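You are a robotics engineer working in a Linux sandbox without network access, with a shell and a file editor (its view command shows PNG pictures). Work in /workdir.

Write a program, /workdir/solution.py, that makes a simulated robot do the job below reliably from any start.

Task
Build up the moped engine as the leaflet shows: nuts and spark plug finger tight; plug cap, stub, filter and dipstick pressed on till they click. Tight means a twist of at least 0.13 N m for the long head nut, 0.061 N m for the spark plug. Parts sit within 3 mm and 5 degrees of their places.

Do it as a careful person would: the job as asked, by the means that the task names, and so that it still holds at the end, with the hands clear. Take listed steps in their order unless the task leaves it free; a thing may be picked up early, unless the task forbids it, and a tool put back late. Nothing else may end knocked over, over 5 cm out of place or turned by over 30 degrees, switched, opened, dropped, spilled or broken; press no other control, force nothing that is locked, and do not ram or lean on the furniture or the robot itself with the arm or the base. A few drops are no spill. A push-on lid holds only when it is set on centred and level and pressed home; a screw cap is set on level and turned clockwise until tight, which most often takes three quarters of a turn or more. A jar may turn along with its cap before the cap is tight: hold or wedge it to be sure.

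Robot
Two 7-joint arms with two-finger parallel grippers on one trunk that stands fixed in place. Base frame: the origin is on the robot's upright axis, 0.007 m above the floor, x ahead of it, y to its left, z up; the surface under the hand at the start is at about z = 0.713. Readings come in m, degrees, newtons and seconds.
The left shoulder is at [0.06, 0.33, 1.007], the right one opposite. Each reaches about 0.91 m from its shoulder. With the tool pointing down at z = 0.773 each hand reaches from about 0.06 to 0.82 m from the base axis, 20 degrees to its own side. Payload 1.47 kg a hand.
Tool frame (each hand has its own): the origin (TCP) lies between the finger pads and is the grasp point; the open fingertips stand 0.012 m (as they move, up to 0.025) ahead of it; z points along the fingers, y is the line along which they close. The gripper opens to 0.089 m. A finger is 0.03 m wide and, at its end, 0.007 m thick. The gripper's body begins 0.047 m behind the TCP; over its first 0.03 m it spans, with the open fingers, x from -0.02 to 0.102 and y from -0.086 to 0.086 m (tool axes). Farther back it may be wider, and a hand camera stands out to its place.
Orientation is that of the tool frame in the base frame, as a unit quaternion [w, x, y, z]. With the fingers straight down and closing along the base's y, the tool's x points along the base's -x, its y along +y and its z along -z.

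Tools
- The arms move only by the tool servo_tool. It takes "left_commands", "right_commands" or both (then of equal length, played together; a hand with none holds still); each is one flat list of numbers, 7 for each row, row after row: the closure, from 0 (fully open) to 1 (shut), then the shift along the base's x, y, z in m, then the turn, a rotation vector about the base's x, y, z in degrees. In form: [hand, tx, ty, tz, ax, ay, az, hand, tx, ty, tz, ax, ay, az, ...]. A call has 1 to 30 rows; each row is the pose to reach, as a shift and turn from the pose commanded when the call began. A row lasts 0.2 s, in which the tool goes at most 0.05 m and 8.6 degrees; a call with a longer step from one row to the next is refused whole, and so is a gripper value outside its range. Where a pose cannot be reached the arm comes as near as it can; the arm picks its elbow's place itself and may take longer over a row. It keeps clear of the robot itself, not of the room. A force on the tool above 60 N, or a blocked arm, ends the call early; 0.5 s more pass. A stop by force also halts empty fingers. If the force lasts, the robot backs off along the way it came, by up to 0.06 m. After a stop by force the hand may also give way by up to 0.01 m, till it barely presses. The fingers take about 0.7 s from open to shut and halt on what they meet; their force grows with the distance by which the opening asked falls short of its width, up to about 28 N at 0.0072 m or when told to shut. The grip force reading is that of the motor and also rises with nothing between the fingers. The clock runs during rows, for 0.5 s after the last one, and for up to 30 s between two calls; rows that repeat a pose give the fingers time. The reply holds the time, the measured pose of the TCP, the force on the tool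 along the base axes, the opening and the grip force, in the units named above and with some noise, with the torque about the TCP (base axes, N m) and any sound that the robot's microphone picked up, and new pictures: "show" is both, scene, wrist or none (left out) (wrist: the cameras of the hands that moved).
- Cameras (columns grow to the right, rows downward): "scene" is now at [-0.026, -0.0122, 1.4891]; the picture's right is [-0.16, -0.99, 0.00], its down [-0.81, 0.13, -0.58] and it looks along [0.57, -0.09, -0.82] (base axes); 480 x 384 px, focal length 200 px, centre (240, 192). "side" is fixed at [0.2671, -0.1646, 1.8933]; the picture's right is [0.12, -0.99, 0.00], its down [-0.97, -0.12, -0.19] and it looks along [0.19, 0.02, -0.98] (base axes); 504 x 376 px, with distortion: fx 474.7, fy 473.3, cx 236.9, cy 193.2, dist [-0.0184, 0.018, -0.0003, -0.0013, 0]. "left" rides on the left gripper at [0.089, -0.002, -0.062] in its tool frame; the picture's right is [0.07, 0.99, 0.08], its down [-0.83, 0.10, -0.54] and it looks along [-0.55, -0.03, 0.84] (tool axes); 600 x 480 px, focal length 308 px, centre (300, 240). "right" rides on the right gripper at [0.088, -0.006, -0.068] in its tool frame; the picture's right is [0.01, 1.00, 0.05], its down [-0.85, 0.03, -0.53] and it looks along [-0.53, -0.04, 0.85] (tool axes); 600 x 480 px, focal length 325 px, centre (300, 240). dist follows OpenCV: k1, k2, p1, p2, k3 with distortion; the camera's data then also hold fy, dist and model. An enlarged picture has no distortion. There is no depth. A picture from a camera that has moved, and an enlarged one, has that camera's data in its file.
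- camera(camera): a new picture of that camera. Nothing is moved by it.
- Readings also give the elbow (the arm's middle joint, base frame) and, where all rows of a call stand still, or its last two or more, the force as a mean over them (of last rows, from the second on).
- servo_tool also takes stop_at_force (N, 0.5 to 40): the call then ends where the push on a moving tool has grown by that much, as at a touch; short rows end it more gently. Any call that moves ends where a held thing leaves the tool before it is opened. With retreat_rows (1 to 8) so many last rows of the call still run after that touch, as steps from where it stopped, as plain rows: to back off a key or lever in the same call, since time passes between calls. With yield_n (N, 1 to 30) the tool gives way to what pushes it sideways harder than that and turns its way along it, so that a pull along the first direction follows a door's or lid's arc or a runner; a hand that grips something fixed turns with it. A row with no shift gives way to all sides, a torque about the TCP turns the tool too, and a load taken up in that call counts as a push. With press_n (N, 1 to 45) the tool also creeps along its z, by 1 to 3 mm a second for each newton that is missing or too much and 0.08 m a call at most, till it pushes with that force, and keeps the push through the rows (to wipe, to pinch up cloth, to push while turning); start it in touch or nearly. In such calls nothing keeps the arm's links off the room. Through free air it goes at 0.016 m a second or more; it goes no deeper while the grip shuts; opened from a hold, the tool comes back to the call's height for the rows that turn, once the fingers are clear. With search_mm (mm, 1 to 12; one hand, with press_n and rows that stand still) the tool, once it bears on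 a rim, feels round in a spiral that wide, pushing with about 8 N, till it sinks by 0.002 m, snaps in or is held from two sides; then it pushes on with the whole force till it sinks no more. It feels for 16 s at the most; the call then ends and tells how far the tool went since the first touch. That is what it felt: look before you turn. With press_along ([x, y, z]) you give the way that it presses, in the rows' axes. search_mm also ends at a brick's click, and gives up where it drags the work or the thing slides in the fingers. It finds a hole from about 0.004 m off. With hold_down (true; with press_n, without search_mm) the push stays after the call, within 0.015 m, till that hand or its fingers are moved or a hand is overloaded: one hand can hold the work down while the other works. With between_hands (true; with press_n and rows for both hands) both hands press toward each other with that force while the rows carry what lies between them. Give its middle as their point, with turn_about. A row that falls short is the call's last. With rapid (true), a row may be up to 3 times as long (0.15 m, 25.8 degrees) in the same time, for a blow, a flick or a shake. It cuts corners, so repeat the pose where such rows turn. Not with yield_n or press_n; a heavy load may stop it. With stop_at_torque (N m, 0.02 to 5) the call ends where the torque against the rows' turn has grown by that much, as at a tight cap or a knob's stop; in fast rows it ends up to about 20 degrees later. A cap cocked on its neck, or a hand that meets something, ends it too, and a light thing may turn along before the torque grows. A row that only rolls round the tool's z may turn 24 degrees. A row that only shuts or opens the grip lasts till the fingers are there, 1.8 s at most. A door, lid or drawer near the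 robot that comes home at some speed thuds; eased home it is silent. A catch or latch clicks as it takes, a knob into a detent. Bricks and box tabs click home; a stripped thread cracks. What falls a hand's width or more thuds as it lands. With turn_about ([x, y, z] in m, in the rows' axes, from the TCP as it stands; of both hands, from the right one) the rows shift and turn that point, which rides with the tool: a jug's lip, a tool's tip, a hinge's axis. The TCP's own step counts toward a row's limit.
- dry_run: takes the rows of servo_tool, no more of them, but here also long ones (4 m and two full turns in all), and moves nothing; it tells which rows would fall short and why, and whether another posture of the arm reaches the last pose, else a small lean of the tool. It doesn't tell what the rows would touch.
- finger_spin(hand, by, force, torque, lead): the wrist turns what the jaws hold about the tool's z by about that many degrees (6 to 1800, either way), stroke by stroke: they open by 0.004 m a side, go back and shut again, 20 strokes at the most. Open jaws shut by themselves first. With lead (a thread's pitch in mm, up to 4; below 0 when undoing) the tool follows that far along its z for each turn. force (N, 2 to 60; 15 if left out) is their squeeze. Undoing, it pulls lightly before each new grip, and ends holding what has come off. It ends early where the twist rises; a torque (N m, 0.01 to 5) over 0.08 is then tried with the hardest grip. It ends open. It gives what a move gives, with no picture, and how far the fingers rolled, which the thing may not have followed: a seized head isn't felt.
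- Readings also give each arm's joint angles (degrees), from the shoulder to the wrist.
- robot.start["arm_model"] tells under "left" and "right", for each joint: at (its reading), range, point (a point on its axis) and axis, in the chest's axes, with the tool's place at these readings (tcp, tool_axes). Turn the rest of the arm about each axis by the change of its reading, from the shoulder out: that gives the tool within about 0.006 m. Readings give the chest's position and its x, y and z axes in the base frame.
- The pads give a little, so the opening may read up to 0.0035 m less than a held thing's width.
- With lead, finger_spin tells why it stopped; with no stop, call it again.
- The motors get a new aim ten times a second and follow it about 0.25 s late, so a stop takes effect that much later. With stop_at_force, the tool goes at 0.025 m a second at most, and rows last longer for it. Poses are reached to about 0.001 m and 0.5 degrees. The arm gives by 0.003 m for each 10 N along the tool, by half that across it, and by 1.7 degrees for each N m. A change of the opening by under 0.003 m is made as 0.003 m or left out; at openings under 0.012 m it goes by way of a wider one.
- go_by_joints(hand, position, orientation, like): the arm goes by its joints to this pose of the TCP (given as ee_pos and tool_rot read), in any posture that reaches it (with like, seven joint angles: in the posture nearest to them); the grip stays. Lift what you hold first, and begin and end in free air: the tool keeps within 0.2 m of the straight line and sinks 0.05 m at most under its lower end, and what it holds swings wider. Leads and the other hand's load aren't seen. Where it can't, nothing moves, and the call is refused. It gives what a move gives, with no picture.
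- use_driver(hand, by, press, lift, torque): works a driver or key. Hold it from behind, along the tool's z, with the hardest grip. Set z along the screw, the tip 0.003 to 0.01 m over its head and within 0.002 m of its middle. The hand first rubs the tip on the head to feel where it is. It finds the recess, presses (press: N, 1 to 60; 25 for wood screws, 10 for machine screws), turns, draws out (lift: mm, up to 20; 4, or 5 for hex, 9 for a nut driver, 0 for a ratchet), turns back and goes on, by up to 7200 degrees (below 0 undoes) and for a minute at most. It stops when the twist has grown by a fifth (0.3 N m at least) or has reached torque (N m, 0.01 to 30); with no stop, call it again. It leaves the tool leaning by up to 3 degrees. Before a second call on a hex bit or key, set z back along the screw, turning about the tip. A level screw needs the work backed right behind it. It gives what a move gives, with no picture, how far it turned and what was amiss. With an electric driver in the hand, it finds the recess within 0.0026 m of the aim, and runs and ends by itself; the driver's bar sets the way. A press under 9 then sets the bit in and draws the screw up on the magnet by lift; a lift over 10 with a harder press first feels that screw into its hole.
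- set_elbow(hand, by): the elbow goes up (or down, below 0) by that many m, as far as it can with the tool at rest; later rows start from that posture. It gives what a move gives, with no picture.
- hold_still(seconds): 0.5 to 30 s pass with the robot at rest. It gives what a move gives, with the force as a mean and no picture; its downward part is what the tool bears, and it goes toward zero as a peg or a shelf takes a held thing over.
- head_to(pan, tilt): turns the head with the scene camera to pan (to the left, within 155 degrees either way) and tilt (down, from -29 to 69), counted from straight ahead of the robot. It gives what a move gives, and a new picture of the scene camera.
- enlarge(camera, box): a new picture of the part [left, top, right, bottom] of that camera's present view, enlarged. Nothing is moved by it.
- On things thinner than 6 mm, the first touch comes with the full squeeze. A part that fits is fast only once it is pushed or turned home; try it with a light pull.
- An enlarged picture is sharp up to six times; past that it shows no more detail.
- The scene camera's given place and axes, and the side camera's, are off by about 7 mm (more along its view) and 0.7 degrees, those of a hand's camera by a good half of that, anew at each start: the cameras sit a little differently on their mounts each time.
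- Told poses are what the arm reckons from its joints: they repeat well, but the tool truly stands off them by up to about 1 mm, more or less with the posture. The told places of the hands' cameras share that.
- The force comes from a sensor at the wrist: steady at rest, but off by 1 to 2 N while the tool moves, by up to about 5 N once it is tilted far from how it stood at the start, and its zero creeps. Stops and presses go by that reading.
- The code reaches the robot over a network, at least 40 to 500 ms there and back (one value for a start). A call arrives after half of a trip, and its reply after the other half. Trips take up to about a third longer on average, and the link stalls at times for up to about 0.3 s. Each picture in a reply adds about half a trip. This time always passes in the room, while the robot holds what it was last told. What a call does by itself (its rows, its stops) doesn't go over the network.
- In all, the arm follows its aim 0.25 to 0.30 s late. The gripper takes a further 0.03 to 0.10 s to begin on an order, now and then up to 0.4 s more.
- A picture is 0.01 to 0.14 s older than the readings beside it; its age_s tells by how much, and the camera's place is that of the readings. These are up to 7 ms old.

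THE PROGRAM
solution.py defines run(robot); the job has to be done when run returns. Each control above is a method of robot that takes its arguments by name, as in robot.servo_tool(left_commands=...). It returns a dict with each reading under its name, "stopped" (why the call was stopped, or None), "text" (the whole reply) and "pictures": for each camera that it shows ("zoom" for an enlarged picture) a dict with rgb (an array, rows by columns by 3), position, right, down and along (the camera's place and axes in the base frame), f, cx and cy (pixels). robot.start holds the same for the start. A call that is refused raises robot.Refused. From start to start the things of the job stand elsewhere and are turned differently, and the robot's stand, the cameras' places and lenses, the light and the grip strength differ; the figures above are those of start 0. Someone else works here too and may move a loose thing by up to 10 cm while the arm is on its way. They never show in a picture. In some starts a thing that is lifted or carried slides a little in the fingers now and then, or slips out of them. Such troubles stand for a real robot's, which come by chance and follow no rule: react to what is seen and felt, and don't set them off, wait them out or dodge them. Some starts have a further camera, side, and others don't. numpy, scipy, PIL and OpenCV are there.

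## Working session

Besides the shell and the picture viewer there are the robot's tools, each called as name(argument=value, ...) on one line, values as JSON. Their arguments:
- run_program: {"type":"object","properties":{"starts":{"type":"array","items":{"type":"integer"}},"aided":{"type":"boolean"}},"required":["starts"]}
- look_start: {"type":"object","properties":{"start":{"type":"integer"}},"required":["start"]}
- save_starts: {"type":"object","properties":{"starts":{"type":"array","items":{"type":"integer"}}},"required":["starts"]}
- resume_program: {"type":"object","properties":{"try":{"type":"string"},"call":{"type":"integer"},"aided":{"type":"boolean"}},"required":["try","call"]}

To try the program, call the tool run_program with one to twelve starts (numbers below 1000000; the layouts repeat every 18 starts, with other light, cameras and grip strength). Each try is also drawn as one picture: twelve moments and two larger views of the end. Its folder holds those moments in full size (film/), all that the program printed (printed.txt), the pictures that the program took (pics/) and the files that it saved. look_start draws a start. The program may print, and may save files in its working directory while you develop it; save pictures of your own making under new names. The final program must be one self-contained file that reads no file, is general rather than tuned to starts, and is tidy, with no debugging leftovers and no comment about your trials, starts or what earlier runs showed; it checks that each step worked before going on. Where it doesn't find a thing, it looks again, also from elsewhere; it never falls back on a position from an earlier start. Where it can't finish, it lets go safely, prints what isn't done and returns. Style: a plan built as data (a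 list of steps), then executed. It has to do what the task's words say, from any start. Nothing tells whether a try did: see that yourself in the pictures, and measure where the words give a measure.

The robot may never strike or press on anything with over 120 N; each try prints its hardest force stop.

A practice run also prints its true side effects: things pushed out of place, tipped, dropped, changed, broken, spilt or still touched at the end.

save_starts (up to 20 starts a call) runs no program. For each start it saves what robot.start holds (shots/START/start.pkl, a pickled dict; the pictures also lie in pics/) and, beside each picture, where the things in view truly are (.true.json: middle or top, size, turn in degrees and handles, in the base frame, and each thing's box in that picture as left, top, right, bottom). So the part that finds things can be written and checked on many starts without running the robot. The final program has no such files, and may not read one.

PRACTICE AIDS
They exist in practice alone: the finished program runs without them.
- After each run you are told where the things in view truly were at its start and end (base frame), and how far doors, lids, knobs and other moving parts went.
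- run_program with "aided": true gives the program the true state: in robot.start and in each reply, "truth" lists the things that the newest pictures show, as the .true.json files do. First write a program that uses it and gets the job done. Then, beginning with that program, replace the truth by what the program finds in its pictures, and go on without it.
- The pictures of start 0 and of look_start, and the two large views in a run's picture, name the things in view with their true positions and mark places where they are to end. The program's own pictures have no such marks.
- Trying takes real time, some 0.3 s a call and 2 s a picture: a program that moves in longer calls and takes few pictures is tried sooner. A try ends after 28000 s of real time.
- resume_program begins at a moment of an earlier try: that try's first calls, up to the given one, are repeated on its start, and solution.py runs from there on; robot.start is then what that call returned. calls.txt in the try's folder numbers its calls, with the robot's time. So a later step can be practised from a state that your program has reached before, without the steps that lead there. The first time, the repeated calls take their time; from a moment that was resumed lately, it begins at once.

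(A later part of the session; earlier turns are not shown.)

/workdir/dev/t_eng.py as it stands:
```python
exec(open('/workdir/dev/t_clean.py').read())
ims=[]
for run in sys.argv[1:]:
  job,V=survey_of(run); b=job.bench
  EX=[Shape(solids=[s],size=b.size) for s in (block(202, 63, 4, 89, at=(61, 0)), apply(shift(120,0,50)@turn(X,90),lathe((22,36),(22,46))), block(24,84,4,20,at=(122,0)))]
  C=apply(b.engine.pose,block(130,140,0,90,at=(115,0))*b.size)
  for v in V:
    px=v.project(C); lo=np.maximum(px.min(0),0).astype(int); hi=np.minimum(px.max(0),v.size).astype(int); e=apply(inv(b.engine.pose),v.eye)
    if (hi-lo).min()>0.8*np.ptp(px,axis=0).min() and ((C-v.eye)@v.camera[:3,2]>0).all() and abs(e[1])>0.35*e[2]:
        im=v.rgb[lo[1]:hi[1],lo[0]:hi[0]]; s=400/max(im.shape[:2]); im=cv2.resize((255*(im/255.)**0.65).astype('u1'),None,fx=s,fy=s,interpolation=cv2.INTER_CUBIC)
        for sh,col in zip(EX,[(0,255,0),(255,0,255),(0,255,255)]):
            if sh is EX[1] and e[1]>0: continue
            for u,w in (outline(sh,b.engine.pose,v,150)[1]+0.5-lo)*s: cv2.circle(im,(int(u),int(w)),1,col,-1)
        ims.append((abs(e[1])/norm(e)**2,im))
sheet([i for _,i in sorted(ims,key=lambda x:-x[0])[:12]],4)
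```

```bash
cd /workdir && cat src/50_bench.py; cat dev/t_clean.py
```

```text
# ---------------------------------------------------------------- finding things on the bench

SHOULDER, EASY_REACH, REACH = (0.06, 0.33), 0.66, 0.84


def stretch(points):
    """How far the points are from the nearer shoulder, as seen from above."""
    return np.hypot(points[..., 0] - SHOULDER[0], abs(points[..., 1]) - SHOULDER[1])


def ranked(fits):
    return sorted(fits, key=lambda fit: -fit.score)


def stride(shape):
    """How far apart the places may be at which a shape is tried."""
    return np.clip(shape.radius / 25, 1.2 * MM, 2.4 * MM)


def distinct(shape, fits, known):
    """The fits that lie neither in a known thing nor in a better fit, the likeliest first."""
    kept = []
    for fit in ranked(fits):
        thing = Thing(shape, fit.pose)
        if not any(map(thing.lies_in, known)) and all(thing.distance([apply(other.pose, shape.middle)]) > 4 * MM
                                                      for other in kept):
            kept.append(fit)
    return kept


def clearest(views, points, screens, count):
    """The views that show most of the points, and largest."""
    shares = [v.sees(points, screens).mean() ** 2 / v.pixel_size(points.mean(0)) for v in views]
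    return [views[k] for k in np.argsort(shares)[::-1][:count] if shares[k] > 0]


def tinted(tones, hue, width=24):
    """Where tones are of that hue (degrees), or without colour if there is none."""
    chroma = tones[..., 1] + 1j * tones[..., 2]
    if hue is None:
        return abs(chroma) < 0.2
    return (abs(chroma) > 0.14) & (abs(np.angle(chroma / np.exp(1j * np.radians(hue)), deg=True)) < width)


def footprint(corners):
    """A filter that answers best to a patch which has just the corners' outline."""
    half = int(abs(corners[:, :2]).max()) + 10
    patch = np.zeros((2 * half + 1,) * 2, np.float32)
    cv2.fillConvexPoly(patch, cv2.convexHull((corners[:, :2] + half).round().astype(np.int32)), 1)
    return (cv2.GaussianBlur(patch, (0, 0), 1.2) - 0.5 * cv2.GaussianBlur(patch, (0, 0), 5)) / patch.sum()


class Bench:
    """The table and what is known to stand on it."""

    def __init__(self):
        self.table = self.walls = self.engine = self.surveyed = self.leaflet = self.size = None
        self.parts, self.mounted, self.unexplored, self.shapes, self.sightings = [], [], [], {}, {}
        self.stand, self.racks, self.clicked = Thing(Shape(**STAND, size=MM), np.eye(4)), [], False

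    def find_table(self, overview, views=()):
        """Finds the table, which has a wall at its back and one at its left: roughly, or finely with hand views."""
        top = Shape(**TABLE, size=MM)
        poses = [shift(0.62, 0, self.height if views else 0.72) @ turn(Z, yaw) for yaw in np.arange(-18, 19, 1.5)]
        fit = search(top, poses, grid(0.28, 0.01), [overview], 8 * MM, count=200)[0]
        fit = refine(top, fit.pose, [overview], (20, 20, 0 if views else 8, 0, 0, 3), 25 * MM, self.things(), count=900)
        if views:
            poses = [fit.pose @ turn(Z, by) for by in np.arange(-3, 3.1, 0.3)]
            fit = search(top, poses, grid(0.04, 0.003), views, 2.5 * MM, self.things(), 300)[0]
            fit = refine(top, fit.pose, views, (5, 5, 0, 0, 0, 1), 5 * MM, self.things(), count=900)
        self.table_score = fit.score  #D
        if fit.score < 0.2:
            raise Trouble("the table is not in view")
        self.table, self.walls = Thing(top, fit.pose), Thing(Shape(**WALLS, size=MM), fit.pose)

    def keep_above(self, height):
        """Has the hands stay that far (mm) above the table, on which unknown things stand."""
        self.unexplored = [Thing(Shape(bulk=[block(700, 1200, 0, height)], size=MM), self.table.pose)]

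    def keep_off(self, spots, top):
        """Has the hands stay off these spots, at one of which they have met something unseen."""
        post = Shape(bulk=[block(8, 8, -30, 0)], size=MM)
        self.unexplored += [Thing(post, shift(*spot[:2], top)) for spot in spots]

    @property
    def height(self):
        return self.table.pose[2, 3]

    def things(self, *but):
        return [t for t in (self.engine, self.leaflet, *self.parts) if t and t not in but]

    @property
    def fixtures(self):
        """The things that nobody moves and that cannot have been mistaken."""
        return [self.engine, self.leaflet, *self.mounted]

    def all_of(self, kind):
        return [part for part in self.parts if part.kind is kind]

    def hidden_share(self, part, eye):
        points = apply(part.pose, part.shape.corners[::5])
        return np.any([thing.hides(points, eye, -MM) for thing in self.things(part)], 0).mean()

    def crowding(self, group, but=()):
        """For each of the balls, the share of its room that something takes: 0 if none, from 1 on in touch."""
        flat = group.reshape(-1, 5)
        reach, gaps = flat[:, 3] + flat[:, 4], flat[:, 4].copy()
        for thing in filter(None, [self.table, self.walls, self.stand, *self.unexplored, *self.things(*but)]):
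            near = np.flatnonzero(norm(flat[:, :3] - thing.middle, axis=1) < thing.shape.radius + reach)
            gaps[near] = np.minimum(gaps[near], thing.distance(flat[near, :3]) - flat[near, 3])
        return (1 - gaps / flat[:, 4]).reshape(group.shape[:-1])

    def cells(self, step):
        """A grid over the table's top."""
        x, y, _ = self.table.shape.corners.max(0)
        return apply(self.table.pose, np.mgrid[-x:x:step, -y:y:step, :1][..., 0].transpose(1, 2, 0))

    def tops(self, spots):
        """The spots, let down from above onto the engine, a rack or the table."""
        levels = self.height + np.arange(210, -0.5, -0.5) * self.size
        columns = np.multiply(spots, (1, 1, 0))[:, None] + levels[:, None] * Z
        solid = np.tile(levels == levels[-1], (len(spots), 1))
        for thing in (self.engine, *self.mounted, *self.racks):
            near = norm((spots - thing.middle)[:, :2], axis=1) < thing.shape.radius
            solid[near] |= thing.distance(columns[near].reshape(-1, 3)).reshape(-1, len(levels)) < 0.25 * MM
        return columns[np.arange(len(spots)), solid.argmax(1)]

    def room(self, spots, part):
        """How much room a part has at the spots; less where a hand gets to it with difficulty."""
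        gaps = [thing.distance(spots) for thing in self.things(part) + self.racks]
        return np.min([*gaps, self.walls.distance(spots) - 0.1], 0) - np.maximum(stretch(spots) - EASY_REACH, 0)

    def free_places(self, part, rest):
        """Poses in which the part rests as in the given one, turned all ways, on bare spots of the table."""
        spots = self.cells(0.06)[2:-3, 3:-1].reshape(-1, 3)
        spots = spots[stretch(spots) < EASY_REACH + 0.04]
        room = np.minimum(self.room(spots, part) - part.shape.radius, 0.06)
        merit = room - 0.1 * norm(spots[:, :2] - (0.45, 0), axis=1)
        return np.array([shift(spot) @ turn(Z, yaw) @ resting(part.shape, rest)
                         for spot in spots[np.argsort(-merit)[:14]] for yaw in range(0, 360, 30)])

    def lanes(self, part):
        """Shifts that would get a part out from what it lies against, and how cramped they are."""
        pulls = disc(0.05, 0, 18)
        room = np.mean([self.room(part.middle + share * pulls, part) for share in (0.2, 0.5, 1)], 0)
        overhang = self.table.distance(np.r_[part.middle[:2], self.height] + 2 * pulls)
        return pulls, 100 * (room.max() - room + overhang)

    def ground(self, view):
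        """The tones that the bare table has in a view."""
        if view.ground is None:
            cells = self.cells(0.015).reshape(-1, 3)
            bare = view.project(cells[view.sees(cells, [self.engine, self.leaflet])])
            view.ground = np.median(tones_of(sample(view.smooth, bare) if len(bare) > 9 else view.smooth[0]), 0)
        return view.ground

    def tones(self, view, colours):
        return tones_of(colours) - self.ground(view)

    def find_engine(self, views, spots):
        """Finds the engine, and by it the table's height and the size of the kit."""
        levels = self.height + np.arange(-30, 30) * MM
        over = spots[:, 2] - levels[:, None]
        level = levels[np.argmax(np.sum(abs(over) < 2.5 * MM, 1) - np.sum(abs(over + 15 * MM) < 11 * MM, 1))]
        found = []
        for size, tile in itertools.product((0.965, 1.03), grid(0.16, 0.16)):
            centre = np.r_[apply(self.table.pose, tile)[:2], level]
            poses = [shift(centre) @ turn(Z, heading(self.table.pose[:, 0]) + yaw) for yaw in range(-110, -69, 5)]
            near = clearest(views, centre + grid(0.1, 0.05) + 0.08 * Z, (), 4)
            if near:
                found.append((search(Shape(**ENGINE, size=size * MM), poses, grid(0.08, 0.005), near, 2.5 * MM,
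                                     count=150)[0], size))
        fits = []
        for fit, size in sorted(found, key=lambda f: -f[0].score)[:3]:
            near = clearest(views, apply(fit.pose, Shape(**ENGINE, size=MM).corners[::9]), (), 8)
            for reach in (6 * MM, 4 * MM, 2.5 * MM):
                fit = refine(Shape(**ENGINE, size=size * MM), fit.pose, near, (5, 5, 4, 0, 0, 3), reach, growth=0.03,
                             count=600)
                size *= fit.growth
            fits.append(fit._replace(growth=size))
        fit = ranked(fits)[0]
        if fit.score < 0.35:
            raise Trouble("the engine is not in view")
        self.size, self.surveyed = fit.growth * MM, fit.pose
        self.engine = Thing(Shape(**ENGINE, size=self.size), fit.pose)
        self.table.pose = shift(Z * (fit.pose[2, 3] - self.height)) @ self.table.pose

    def lift(self, by):
        for thing in (self.table, self.engine, self.leaflet):
            thing.pose = raised(thing.pose, by)
        self.surveyed = self.engine.pose

    def height_error(self, views):
        """How much higher than it is the engine appears in these views."""
        engine = self.engine
        near = clearest(views, apply(engine.pose, engine.shape.corners[::9]), (), 8)
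        return (refine(engine.shape, engine.pose, near, (3, 3, 3, 0, 0, 1), 4 * MM, count=600).pose - engine.pose)[2, 3]

    def find_leaflet(self, overview, views):
        plain = [overview.without_print(0.03)] + [view.without_print(0.08) for view in views]
        poses = [shift(0.78, 0, self.height) @ turn(Z, yaw) for yaw in range(-20, 21, 2)]
        fits = []
        for size in np.arange(0.9, 1.12, 0.04) * MM:
            shape = Shape(**LEAFLET, size=size)
            fit = search(shape, poses, grid(0.3, 0.01), plain[:1], 7 * MM, count=200)[0]
            near = plain[:1] + clearest(plain[1:], apply(fit.pose, grid(0.22, 0.02, [Y])), [self.engine], 6)
            fit = search(shape, [fit.pose @ turn(Z, yaw) for yaw in range(-4, 5, 2)], grid(0.05, 0.004), near, 4 * MM,
                         [self.engine], 200)[0]
            fit = refine(shape, fit.pose, near, (15, 15, 0, 0, 1, 3), 12 * MM, [self.engine], growth=0.02)
            fits.append(fit._replace(growth=size * fit.growth))
        fit = ranked(fits)[0]
        self.leaflet = Thing(Shape(**LEAFLET, size=fit.growth), fit.pose)

    def shape(self, kind):
        if kind.name not in self.shapes:
            self.shapes[kind.name] = Shape(**kind.drawing, size=self.size)
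        return self.shapes[kind.name]

    def mosaic(self, views, cells, screens):
        """The mean of the tones that the views show at the cells, leaving out the screens."""
        total, weights = 0, 0.1
        for view in views:
            free = cv2.distanceTransform(np.pad(1 - view.cover(view.screens + screens), 1), cv2.DIST_L2, 3)
            weight = view.flatten((free[1:-1, 1:-1] - 2).clip(0, 15) / 15, cells)
            weight *= (cells - view.eye) @ view.camera[:3, 2] > 0
            total += view.flatten(self.tones(view, view.smooth), cells) * weight[..., None]
            weights += weight
        return total / weights[..., None]

    def hints(self, kind, rest, views, screens):
        """Places that suggest such a thing, the best first: by its ring if it stands, else as a patch."""
        shape, step = self.shape(kind), 1.5 * MM
        ringed = kind.ring and rest[2, 2] > 0.999
        cells = self.cells(step) + Z * apply(rest, self.size * kind.ring[1] * Z if ringed else shape.middle)
        tones = self.mosaic(views, cells, screens)
        if ringed:
            v, u = np.mgrid[-20:21, -20:21]
            ring = np.exp(-(np.hypot(u, v) - self.size * kind.ring[0] / step) ** 2 + 2j * np.arctan2(v, u))
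            field = edge_field(tones, 0.06) / abs(ring).sum()
            lure = cv2.filter2D(field[..., 0], -1, ring.real) + cv2.filter2D(field[..., 1], -1, ring.imag)
        else:
            lure = tinted(tones, kind.hue).astype(np.float32)
            if kind.hue is None:
                brush = cv2.getStructuringElement(cv2.MORPH_ELLIPSE, (45, 45) if kind is FILTER else (15, 15))
                light, dark = (cv2.morphologyEx(sign * tones[..., 0], cv2.MORPH_TOPHAT, brush) for sign in (1, -1))
                lure = np.maximum(light, 0.5 * dark) * (0.3 + 0.7 * lure)
            stamps = [footprint(apply(turn(Z, yaw) @ rest, shape.corners) / step) for yaw in range(0, 180, 12)]
            lure = np.max([cv2.filter2D(np.pad(lure[4:-4, 4:-4], 4), -1, stamp) for stamp in stamps], 0)
        for thing in screens:
            margin = 12 * MM if thing is self.leaflet else 3 * MM
            near = norm(cells - thing.middle, axis=2) < thing.shape.radius + margin
            lure[near] *= thing.distance(cells[near]) > margin
        peaks = (lure == ndimage.maximum_filter(lure, int(min(1.6 * shape.radius, 0.05) / step))) & (lure > 0.01)
        peaks &= stretch(cells) < REACH
        peaks[-16:] = peaks[:, -16:] = False
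        return cells[peaks][np.argsort(-lure[peaks])]

    def by_level(self, shape, fit):
        """The fit, marked down if the thing would be sunk in the table."""
        corners = apply(fit.pose, shape.corners)
        over_table = self.table.distance(corners * (1, 1, 0) + self.height * Z) < MM
        sunk = self.height - corners[over_table, 2].min(initial=np.inf)
        return fit._replace(score=fit.score * np.interp(sunk / MM, (3, 12), (1, 0.5)))

    def by_colour(self, kind, fit, views, screens):
        """The fit, marked down if little of the thing's face has the colour that it should have."""
        if kind is FILTER and fit.pose[2, 2] < 0.5:
            return fit
        face = apply(fit.pose, self.size * disc(*kind.face, 12))
        tones = np.vstack([self.tones(v, sample(v.smooth, v.project(face[v.sees(face, screens)]))) for v in views])
        may_be_shaded = is_casting(kind) and fit.pose[2, 2] < 0.5
        lit = may_be_shaded | (tones[:, 0] + 0.6 * norm(tones[:, 1:], axis=1) > -0.4)
        return fit._replace(score=fit.score * min(1, 2 * np.sum(lit & tinted(tones, kind.hue)) / max(len(tones), 1)))

    def polish(self, kind, fits, views, screens, slack):
        """The best of these rough fits once they are refined."""
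        shape = self.shape(kind)
        for count, kept in [(120, len(fits))] + [(400, 3), (400, 1)] * is_casting(kind):
            fits = [refine(shape, fit.pose, views, slack, 2 * stride(shape), screens, count=count)
                    for fit in ranked(fits)[:kept]]
            fits = [self.by_colour(kind, self.by_level(shape, fit), views, screens) for fit in fits]
        if kind is WASHER:
            fits = [by_evenness(shape, fit, views, screens) if abs(fit.pose[2, 2]) < 0.5 else fit for fit in fits]
        return ranked(fits)[0]

    def recognise(self, kind, place, views, rests, reach, screens, slack):
        """The best fit of such a thing within reach of a place, resting in one of these ways and turned any way."""
        shape, fits = self.shape(kind), []
        for rest in rests:
            yaws = np.arange(0, 360 if abs(rest[2, 2]) < 0.999 else kind.period + 1e-3, min(0.3 / shape.radius, 12))
            poses = [shift(*place[:2], self.height) @ turn(Z, yaw) @ rest for yaw in yaws]
            fits += search(shape, poses, grid(reach, stride(shape)), views[:4], 0.7 * stride(shape), screens, 70)[:4]
        return self.polish(kind, ranked(fits)[:3 + len(rests)], views, screens, slack)

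    def leaning(self, kind, near, views):
        """The best fit of such a thing near a pose, if it leans against something or hangs over the table's edge."""
        shape, fits = self.shape(kind), []
        spot = shift(*apply(near, shape.middle)[:2], self.height)
        poses = [spot @ resting(shape, turn(axis, by) @ near)
                 for axis in near[:3, :3].T if abs(axis[2]) < 0.8 for by in range(-48, 49, 6)]
        for levels in (range(-3, 13, 3), range(-24, -3, 3)):
            offsets = np.concatenate([grid(shape.radius / 2, stride(shape)) + z * MM * Z for z in levels])
            fits += search(shape, poses, offsets, views, 0.7 * stride(shape), self.fixtures, 100)[:6]
        return self.polish(kind, fits, views, self.fixtures, (3, 3, 2, 4, 4, 8))

    def find(self, kind, views, count, known):
        """Fits of things of that kind, apart from the known things, the likeliest first."""
        shape, fits = self.shape(kind), []
        for turned, support in [(turned, level) for tilt, level in kind.rests for turned in attitudes(kind, tilt)]:
            if sum(fit.score > (0.4 if kind.ring else 0.7) for fit in fits) >= count:
                break
            rest = resting(shape, turned, support * MM)
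            reach = 4 * MM if kind.ring and rest[2, 2] > 0.999 else min(shape.radius / 2, 25 * MM)
            taken = [thing for thing in known if not (support and thing.is_rack)]
            for place in self.hints(kind, rest, views, taken)[:2 * count + 6]:
                near = clearest(views, place + grid(shape.radius, shape.radius), known, 6)
                if near:
                    fit = self.recognise(kind, place, near, [rest], reach, known, (3, 3, 1, 0, 0, 8))
                    fit.pose[2, 3] = self.height + rest[2, 3]
                    fits += distinct(shape, [fit], known)
        return distinct(shape, fits, known)

    def find_on_tops(self, kind, views, known):
        """Fits of things of that kind that have come to rest on a rack or on the engine."""
        shape, spots, fits = self.shape(kind), self.tops(self.cells(0.024).reshape(-1, 3)), []
        for spot in spots[spots[:, 2] > self.height + 2 * MM]:
            near = clearest(views, spot + grid(0.01, 0.01) + 8 * MM * Z, known, 4)
            if near:
                rests = [resting(shape, turned, spot[2] - self.height) for turned in attitudes(kind)]
                fits.append(self.recognise(kind, spot, near, rests, 18 * MM, known, (3, 3, 1, 0, 0, 8)))
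        return distinct(shape, fits, known)

    def implied(self, kind, views):
        """Poses that follow from others: the washers' from their board; at first, the gasket rest's from its load."""
        if kind is WASHER:
            pegs = [board.pose @ shift(np.multiply((*peg, PEG_TOP), self.size))
                    for board in self.all_of(PEG_BOARD) for peg in PEGS]
            return sorted(pegs, key=lambda T: -likeness(self.shape(kind), T, views, self.fixtures))
        load = [part.middle[:2] for part in self.parts if kind is GASKET_REST and part.is_flat and not self.racks]
        return [shift(*(a + b) / 2, self.height) @ turn(Z, heading(a - b) + 90)
                for a, b in itertools.combinations(load, 2)]

    def find_kit(self, views):
        """Finds anew all the things that are loose on the table."""
        self.parts = list(self.mounted)
        for kind, count in KIT:
            count -= len(self.all_of(kind))
            poses = (self.implied(kind, views)
                     or [fit.pose for fit in self.find(kind, views, count, self.things()) if fit.score > 0.24])
            self.parts += [Thing(self.shape(kind), T, kind) for T in poses[:count]]
        self.racks = [part for part in self.parts if part.is_rack]

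    def confirm(self, part):
        """Takes in a part that was seen from close by, and forgets the loose things that were thought to be there."""
        others = [other for other in self.parts if other is not part]
        self.parts = [part] + [other for other in others if other in self.mounted or not part.lies_in(other)]

    def sight_engine(self, view, hand):
        """Corrects the place of the engine, with all that is on it, to where that hand last saw it from above."""
        drawing = {key: list(group) for key, group in ENGINE.items()}
        for part in self.mounted:
            inside = inv(self.engine.pose) @ part.pose
            for key, group in drawing.items():
                group += [apply(inside, solid * self.size) / self.size for solid in part.kind.drawing.get(key, ())]
        shape, screens = Shape(**drawing, size=self.size), self.things(self.engine, *self.mounted)
        sight = view.rays(view.size[None] / 2)[0]
        axes = Rotation.align_vectors(sight, Z)[0].as_matrix()
        fit = search(shape, [self.surveyed], grid(4 * MM, 0.5 * MM, axes.T[:2]), [view], 0.5 * MM, screens, 2000)[0]
        fit = refine(shape, fit.pose, [view], (1, 1, 0.3, 0, 0, 0), MM, screens, axes, count=4000)
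        note("engine", Thing(shape, self.surveyed), fit, [view], screens=screens)  #D
        if fit.score > 0.3 and angle(sight, -Z) < 68:
            self.sightings[hand] = fit.pose
        change = self.sightings.get(hand, self.surveyed) @ inv(self.engine.pose)
        for thing in (self.engine, *self.mounted):
            thing.pose = change @ thing.pose


"""survey of a clean run, from its pictures"""
exec(open('/workdir/dev/sv.py').read())
def clean_survey(run):
    job=off_job('054_start121',0); b=job.bench=Bench()
    F=sorted(glob.glob(f'/workdir/runs/{run}/pics/*.json'),key=lambda f:int(os.path.basename(f).split('_')[0]))
    F=[f for f in F[:min(k for k,f in enumerate(F) if 'zoom' in f)] if '/000_' not in f]
    p=pic([f for f in F if 'scene' in f][1]); ov=View(p,told_pose(p)); b.find_table(ov); V=[]; spots=[]
    st=pickle.load(open(f'/workdir/shots/{run.split("start")[1]}/start.pkl','rb'))
    for a in job.arms:
        a.bench=b; w,x,y,z=st[a.name+'_tool_rot']; T=pose(Rotation.from_quat([x,y,z,w]).as_matrix(),st[a.name+'_ee_pos'])
        a.mounts=[inv(T)@told_pose(st['pictures'][a.name])]*20; a.fix=np.eye(4)
        own=run_views(run,job,[f for f in F if a.name in os.path.basename(f)]); c,s=calibrate(own); a.adjust(own,c); spots+=list(s); V+=own
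    b.find_engine(V,np.array(spots)); b.find_leaflet(ov,V); b.find_table(ov,V); b.find_kit(V)
    return job,V

def clean_job(run):
    f=f'/workdir/runs/{run}/state_c.pkl'
    if not os.path.exists(f):
        job,V=clean_survey(run)
        for a in job.arms: a.ground=np.median([job.bench.ground(v) for v in V if arm_of(job,v) is a],0)
        os.chdir(os.path.dirname(f)); save_state(job,'c'); os.chdir('/workdir/tmp')
    return off_job(run,'c')
def mount_upto(job,n):
    b=job.bench
    for step in PLAN[:n]:
        p=[p for p in b.all_of(step.kind) if p not in b.mounted][0]; p.pose=job.seat(step); b.mounted.append(p)
def view_at(run,job,k,gap=0.06,hand=None):
    f=glob.glob(f'/workdir/runs/{run}/pics/{k:03d}_*.json')[0]; p=pic(f); zoom='zoom' in f
    a=job.arms['left' in (hand or '')+os.path.basename(f)]
    return View(p,told_pose(p)@a.fix,[Thing(finger_shape(gap if zoom else FULL_GAP),told_pose(p)@inv(a.mount))],a.ground if zoom else None)
def draw(v,items,screens=()):
    im=np.ascontiguousarray(v.rgb).copy()
    for (shape,T),col in zip(items,[(0,255,0),(255,0,255),(255,255,0),(0,255,255)]):
        for u,w in outline(shape,T,v,400,screens)[1]: cv2.circle(im,(int(u),int(w)),1,col,-1)
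    return im
exec(open('/workdir/dev/sheet.py').read())
```

```bash
cd /workdir && sed -i 's|C=apply(b.engine.pose,block(130,140,0,90,at=(115,0))\*b.size)|C=apply(b.engine.pose,block(130,140,0,90,at=(115,0))*b.size).reshape(-1,3)|' dev/t_eng.py && ls runs | tail -20 && export OMP_NUM_THREADS=1 && time python dev/t_eng.py 064_start19 064_start22 064_start20 064_start21
```

```text
060_start141
060_start142
060_start143
060_start144
060_start151
060_start154
062_start145
062_start146
062_start147
062_start148
062_start149
062_start150
062_start152
062_start153
064_start19
064_start20
064_start21
064_start22
064_start23
064_start25
real	0m1.289s
user	0m1.104s
sys	0m0.087s
```

View /workdir/tmp/a.png

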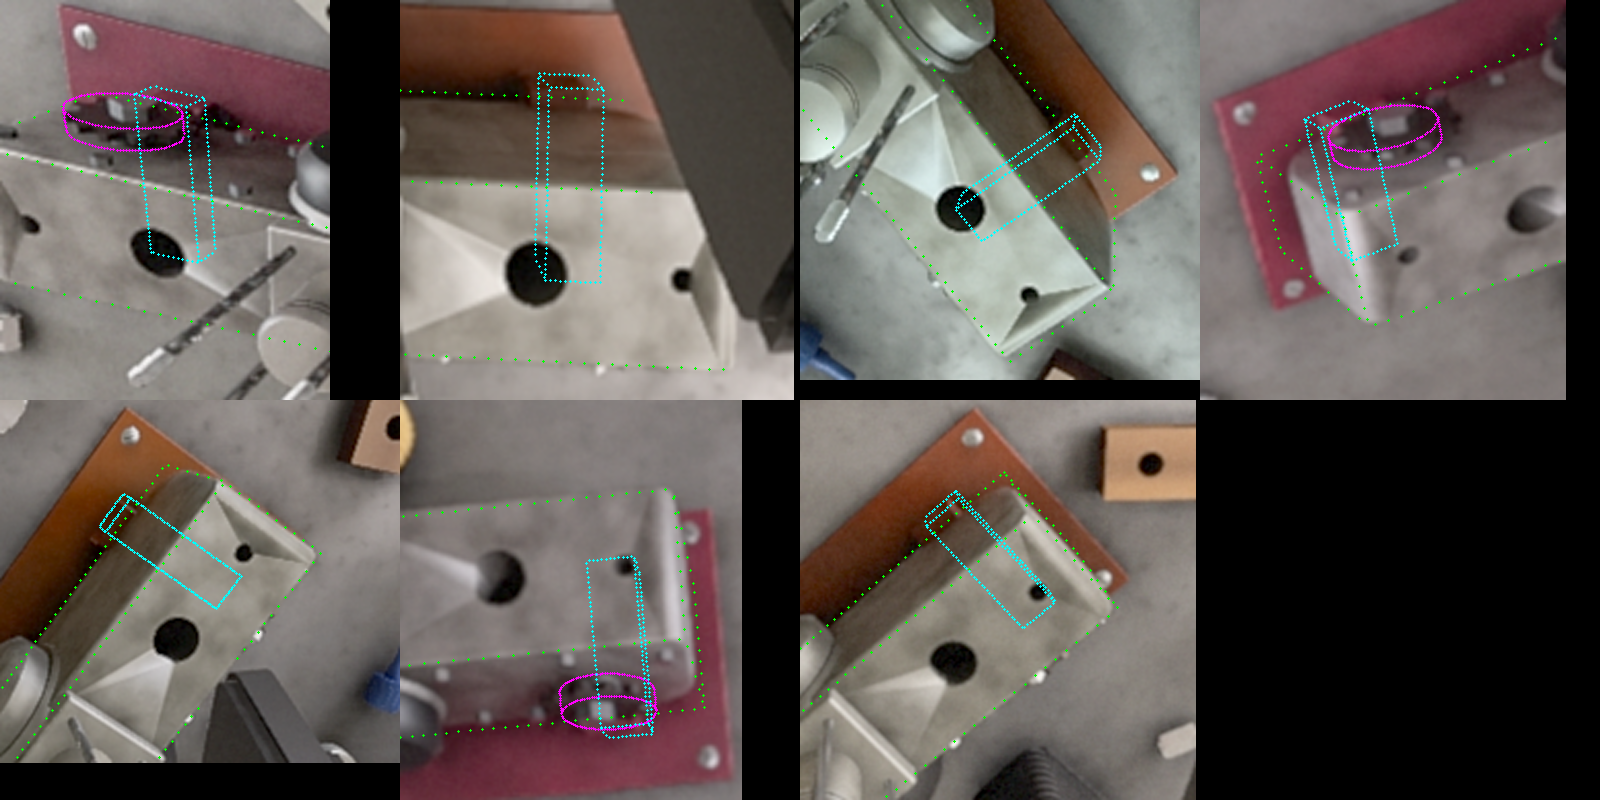

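```bash
cd /workdir && grep -n -E "drag|Setback|drop|FAIL|force" runs/064_start19/log.txt | head -80; cat dev/m_drop4.py
```

```text
59:Setback: the cylinder head has been moved.
129:Setback: dropped.
137:Setback: the fingers did not get the washer.
155:Setback: the fingers did not get the washer.
163:Setback: the fingers did not get the washer.
168:  drag [200   0  25] [49. -9.] [123.  57.   3.]
200:Setback: no washer is to be seen.
228:Setback: no washer is to be seen.
289:Setback: the head nut is not on its seat.
308:Setback: dropped.
313:  drag [100   0  45] [-49.   9.] [ 80. -49.  18.]
340:Setback: no head nut is to be seen.
362:  drag [100   0  25] [-49.  -9.] [ 80. -51.  18.]
376:  drag [100   0  45] [-49.   9.] [ 80. -49.  18.]
400:  drag [100   0  45] [-49.  -9.] [ 80. -49.  18.]
426:Setback: no head nut is to be seen.
442:Setback: the left arm has no free way.
463:Setback: no head nut is to be seen.
485:Setback: no head nut is to be seen.
503:Setback: dropped.
558:Setback: dropped.
592:Setback: dropped.
629:Setback: dropped.
645:  [1933] stopped (right hand): the force on the tool passed its limit at 87 N (the readings are from after the stop)
647:Setback: the right arm stopped (right hand): the force on the tool passed its limit at 87 N (the readings are from after the stop); the commanded pose is now the measured one.
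NAMES={'cylinder barrel':'finned cylinder barrel','washer':'thick washer','head nut':'long head nut','plug cap':'spark plug cap','dipstick':'oil dipstick'}
def run(robot):
    job = begin(robot); b = job.bench; rng = np.random.default_rng(int(robot.start['left_ee_pos'][0] * 1e4)); insert = Job.insert; S = dict(left=0)
    def dropping(self, arm, step, turned):
        if not S['left']: return insert(self, arm, step, turned)
        S['left'] -= 1; part = arm.held
        x, y = [(rng.uniform(50, 165), rng.uniform(46, 60)), (rng.uniform(50, 165), -rng.uniform(46, 60)), (-54, rng.uniform(-60, 60))][rng.integers(3)]
        Hs = np.arange(30, 260, 15)
        ways = [[raised(T, 0.04), T] for h in Hs for yaw in range(0, 360, 30) for T in [b.engine.pose @ shift(np.array([x, y, h]) * b.size) @ turn(Z, yaw) @ shift(-part.shape.middle) @ inv(arm.grip)]]
        k = np.argmin(arm.costs(ways, arm.gap + OPENING, [part]) + np.repeat(Hs, 12) / 60)
        arm.travel(*ways[k]); arm.feel(ways[k][1]); arm.release(); print('  DROPPED', round(x), round(y), Hs[k // 12])
        part.pose = raised(part.pose, b.height - part.bottom)
        raise Slipped('dropped')
    Job.insert = dropping
    def skip(): b.mounted.append(Thing(b.shape(WASHER), b.engine.pose @ shift(0.03 * Z), WASHER)); b.parts.append(b.mounted[-1])
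    for k, step in enumerate(PLAN):
        if k < len(b.mounted): continue
        if type(step.fasten) is Screw and k != 12: step = step._replace(fasten=None, seat=(*step.seat[:2], step.seat[2] + 6), loose=2)
        print(f"STEP {k} {step.kind.name} call {DEV['n']} t {DEV['t']} real {time.time() - DEV['t0']:.0f}", flush=True)
        job.setbacks, job.searched, S['left'] = 0, [], int(k in (7, 11, 12, 13, 14, 15))
        try:
            while job.setbacks < 6:
                try: job.fit(step); break
                except Trouble as ex: job.setback(ex); job.let_go()
            else:
                job.overview(); print('TROUBLE gave up', [(t['centre'], t.get('tilt')) for t in DEV['truth'] if t['name'] == NAMES.get(step.kind.name, step.kind.name)])
                if k < 4: return
                skip()
                if k == 12: skip()
                if k == 14: S['nofilter'] = 1
        except Exception: print('CRASH', traceback.format_exc()); return
        save_state(job, k + 1)
        if k == 15: break
    print('DONE')
```

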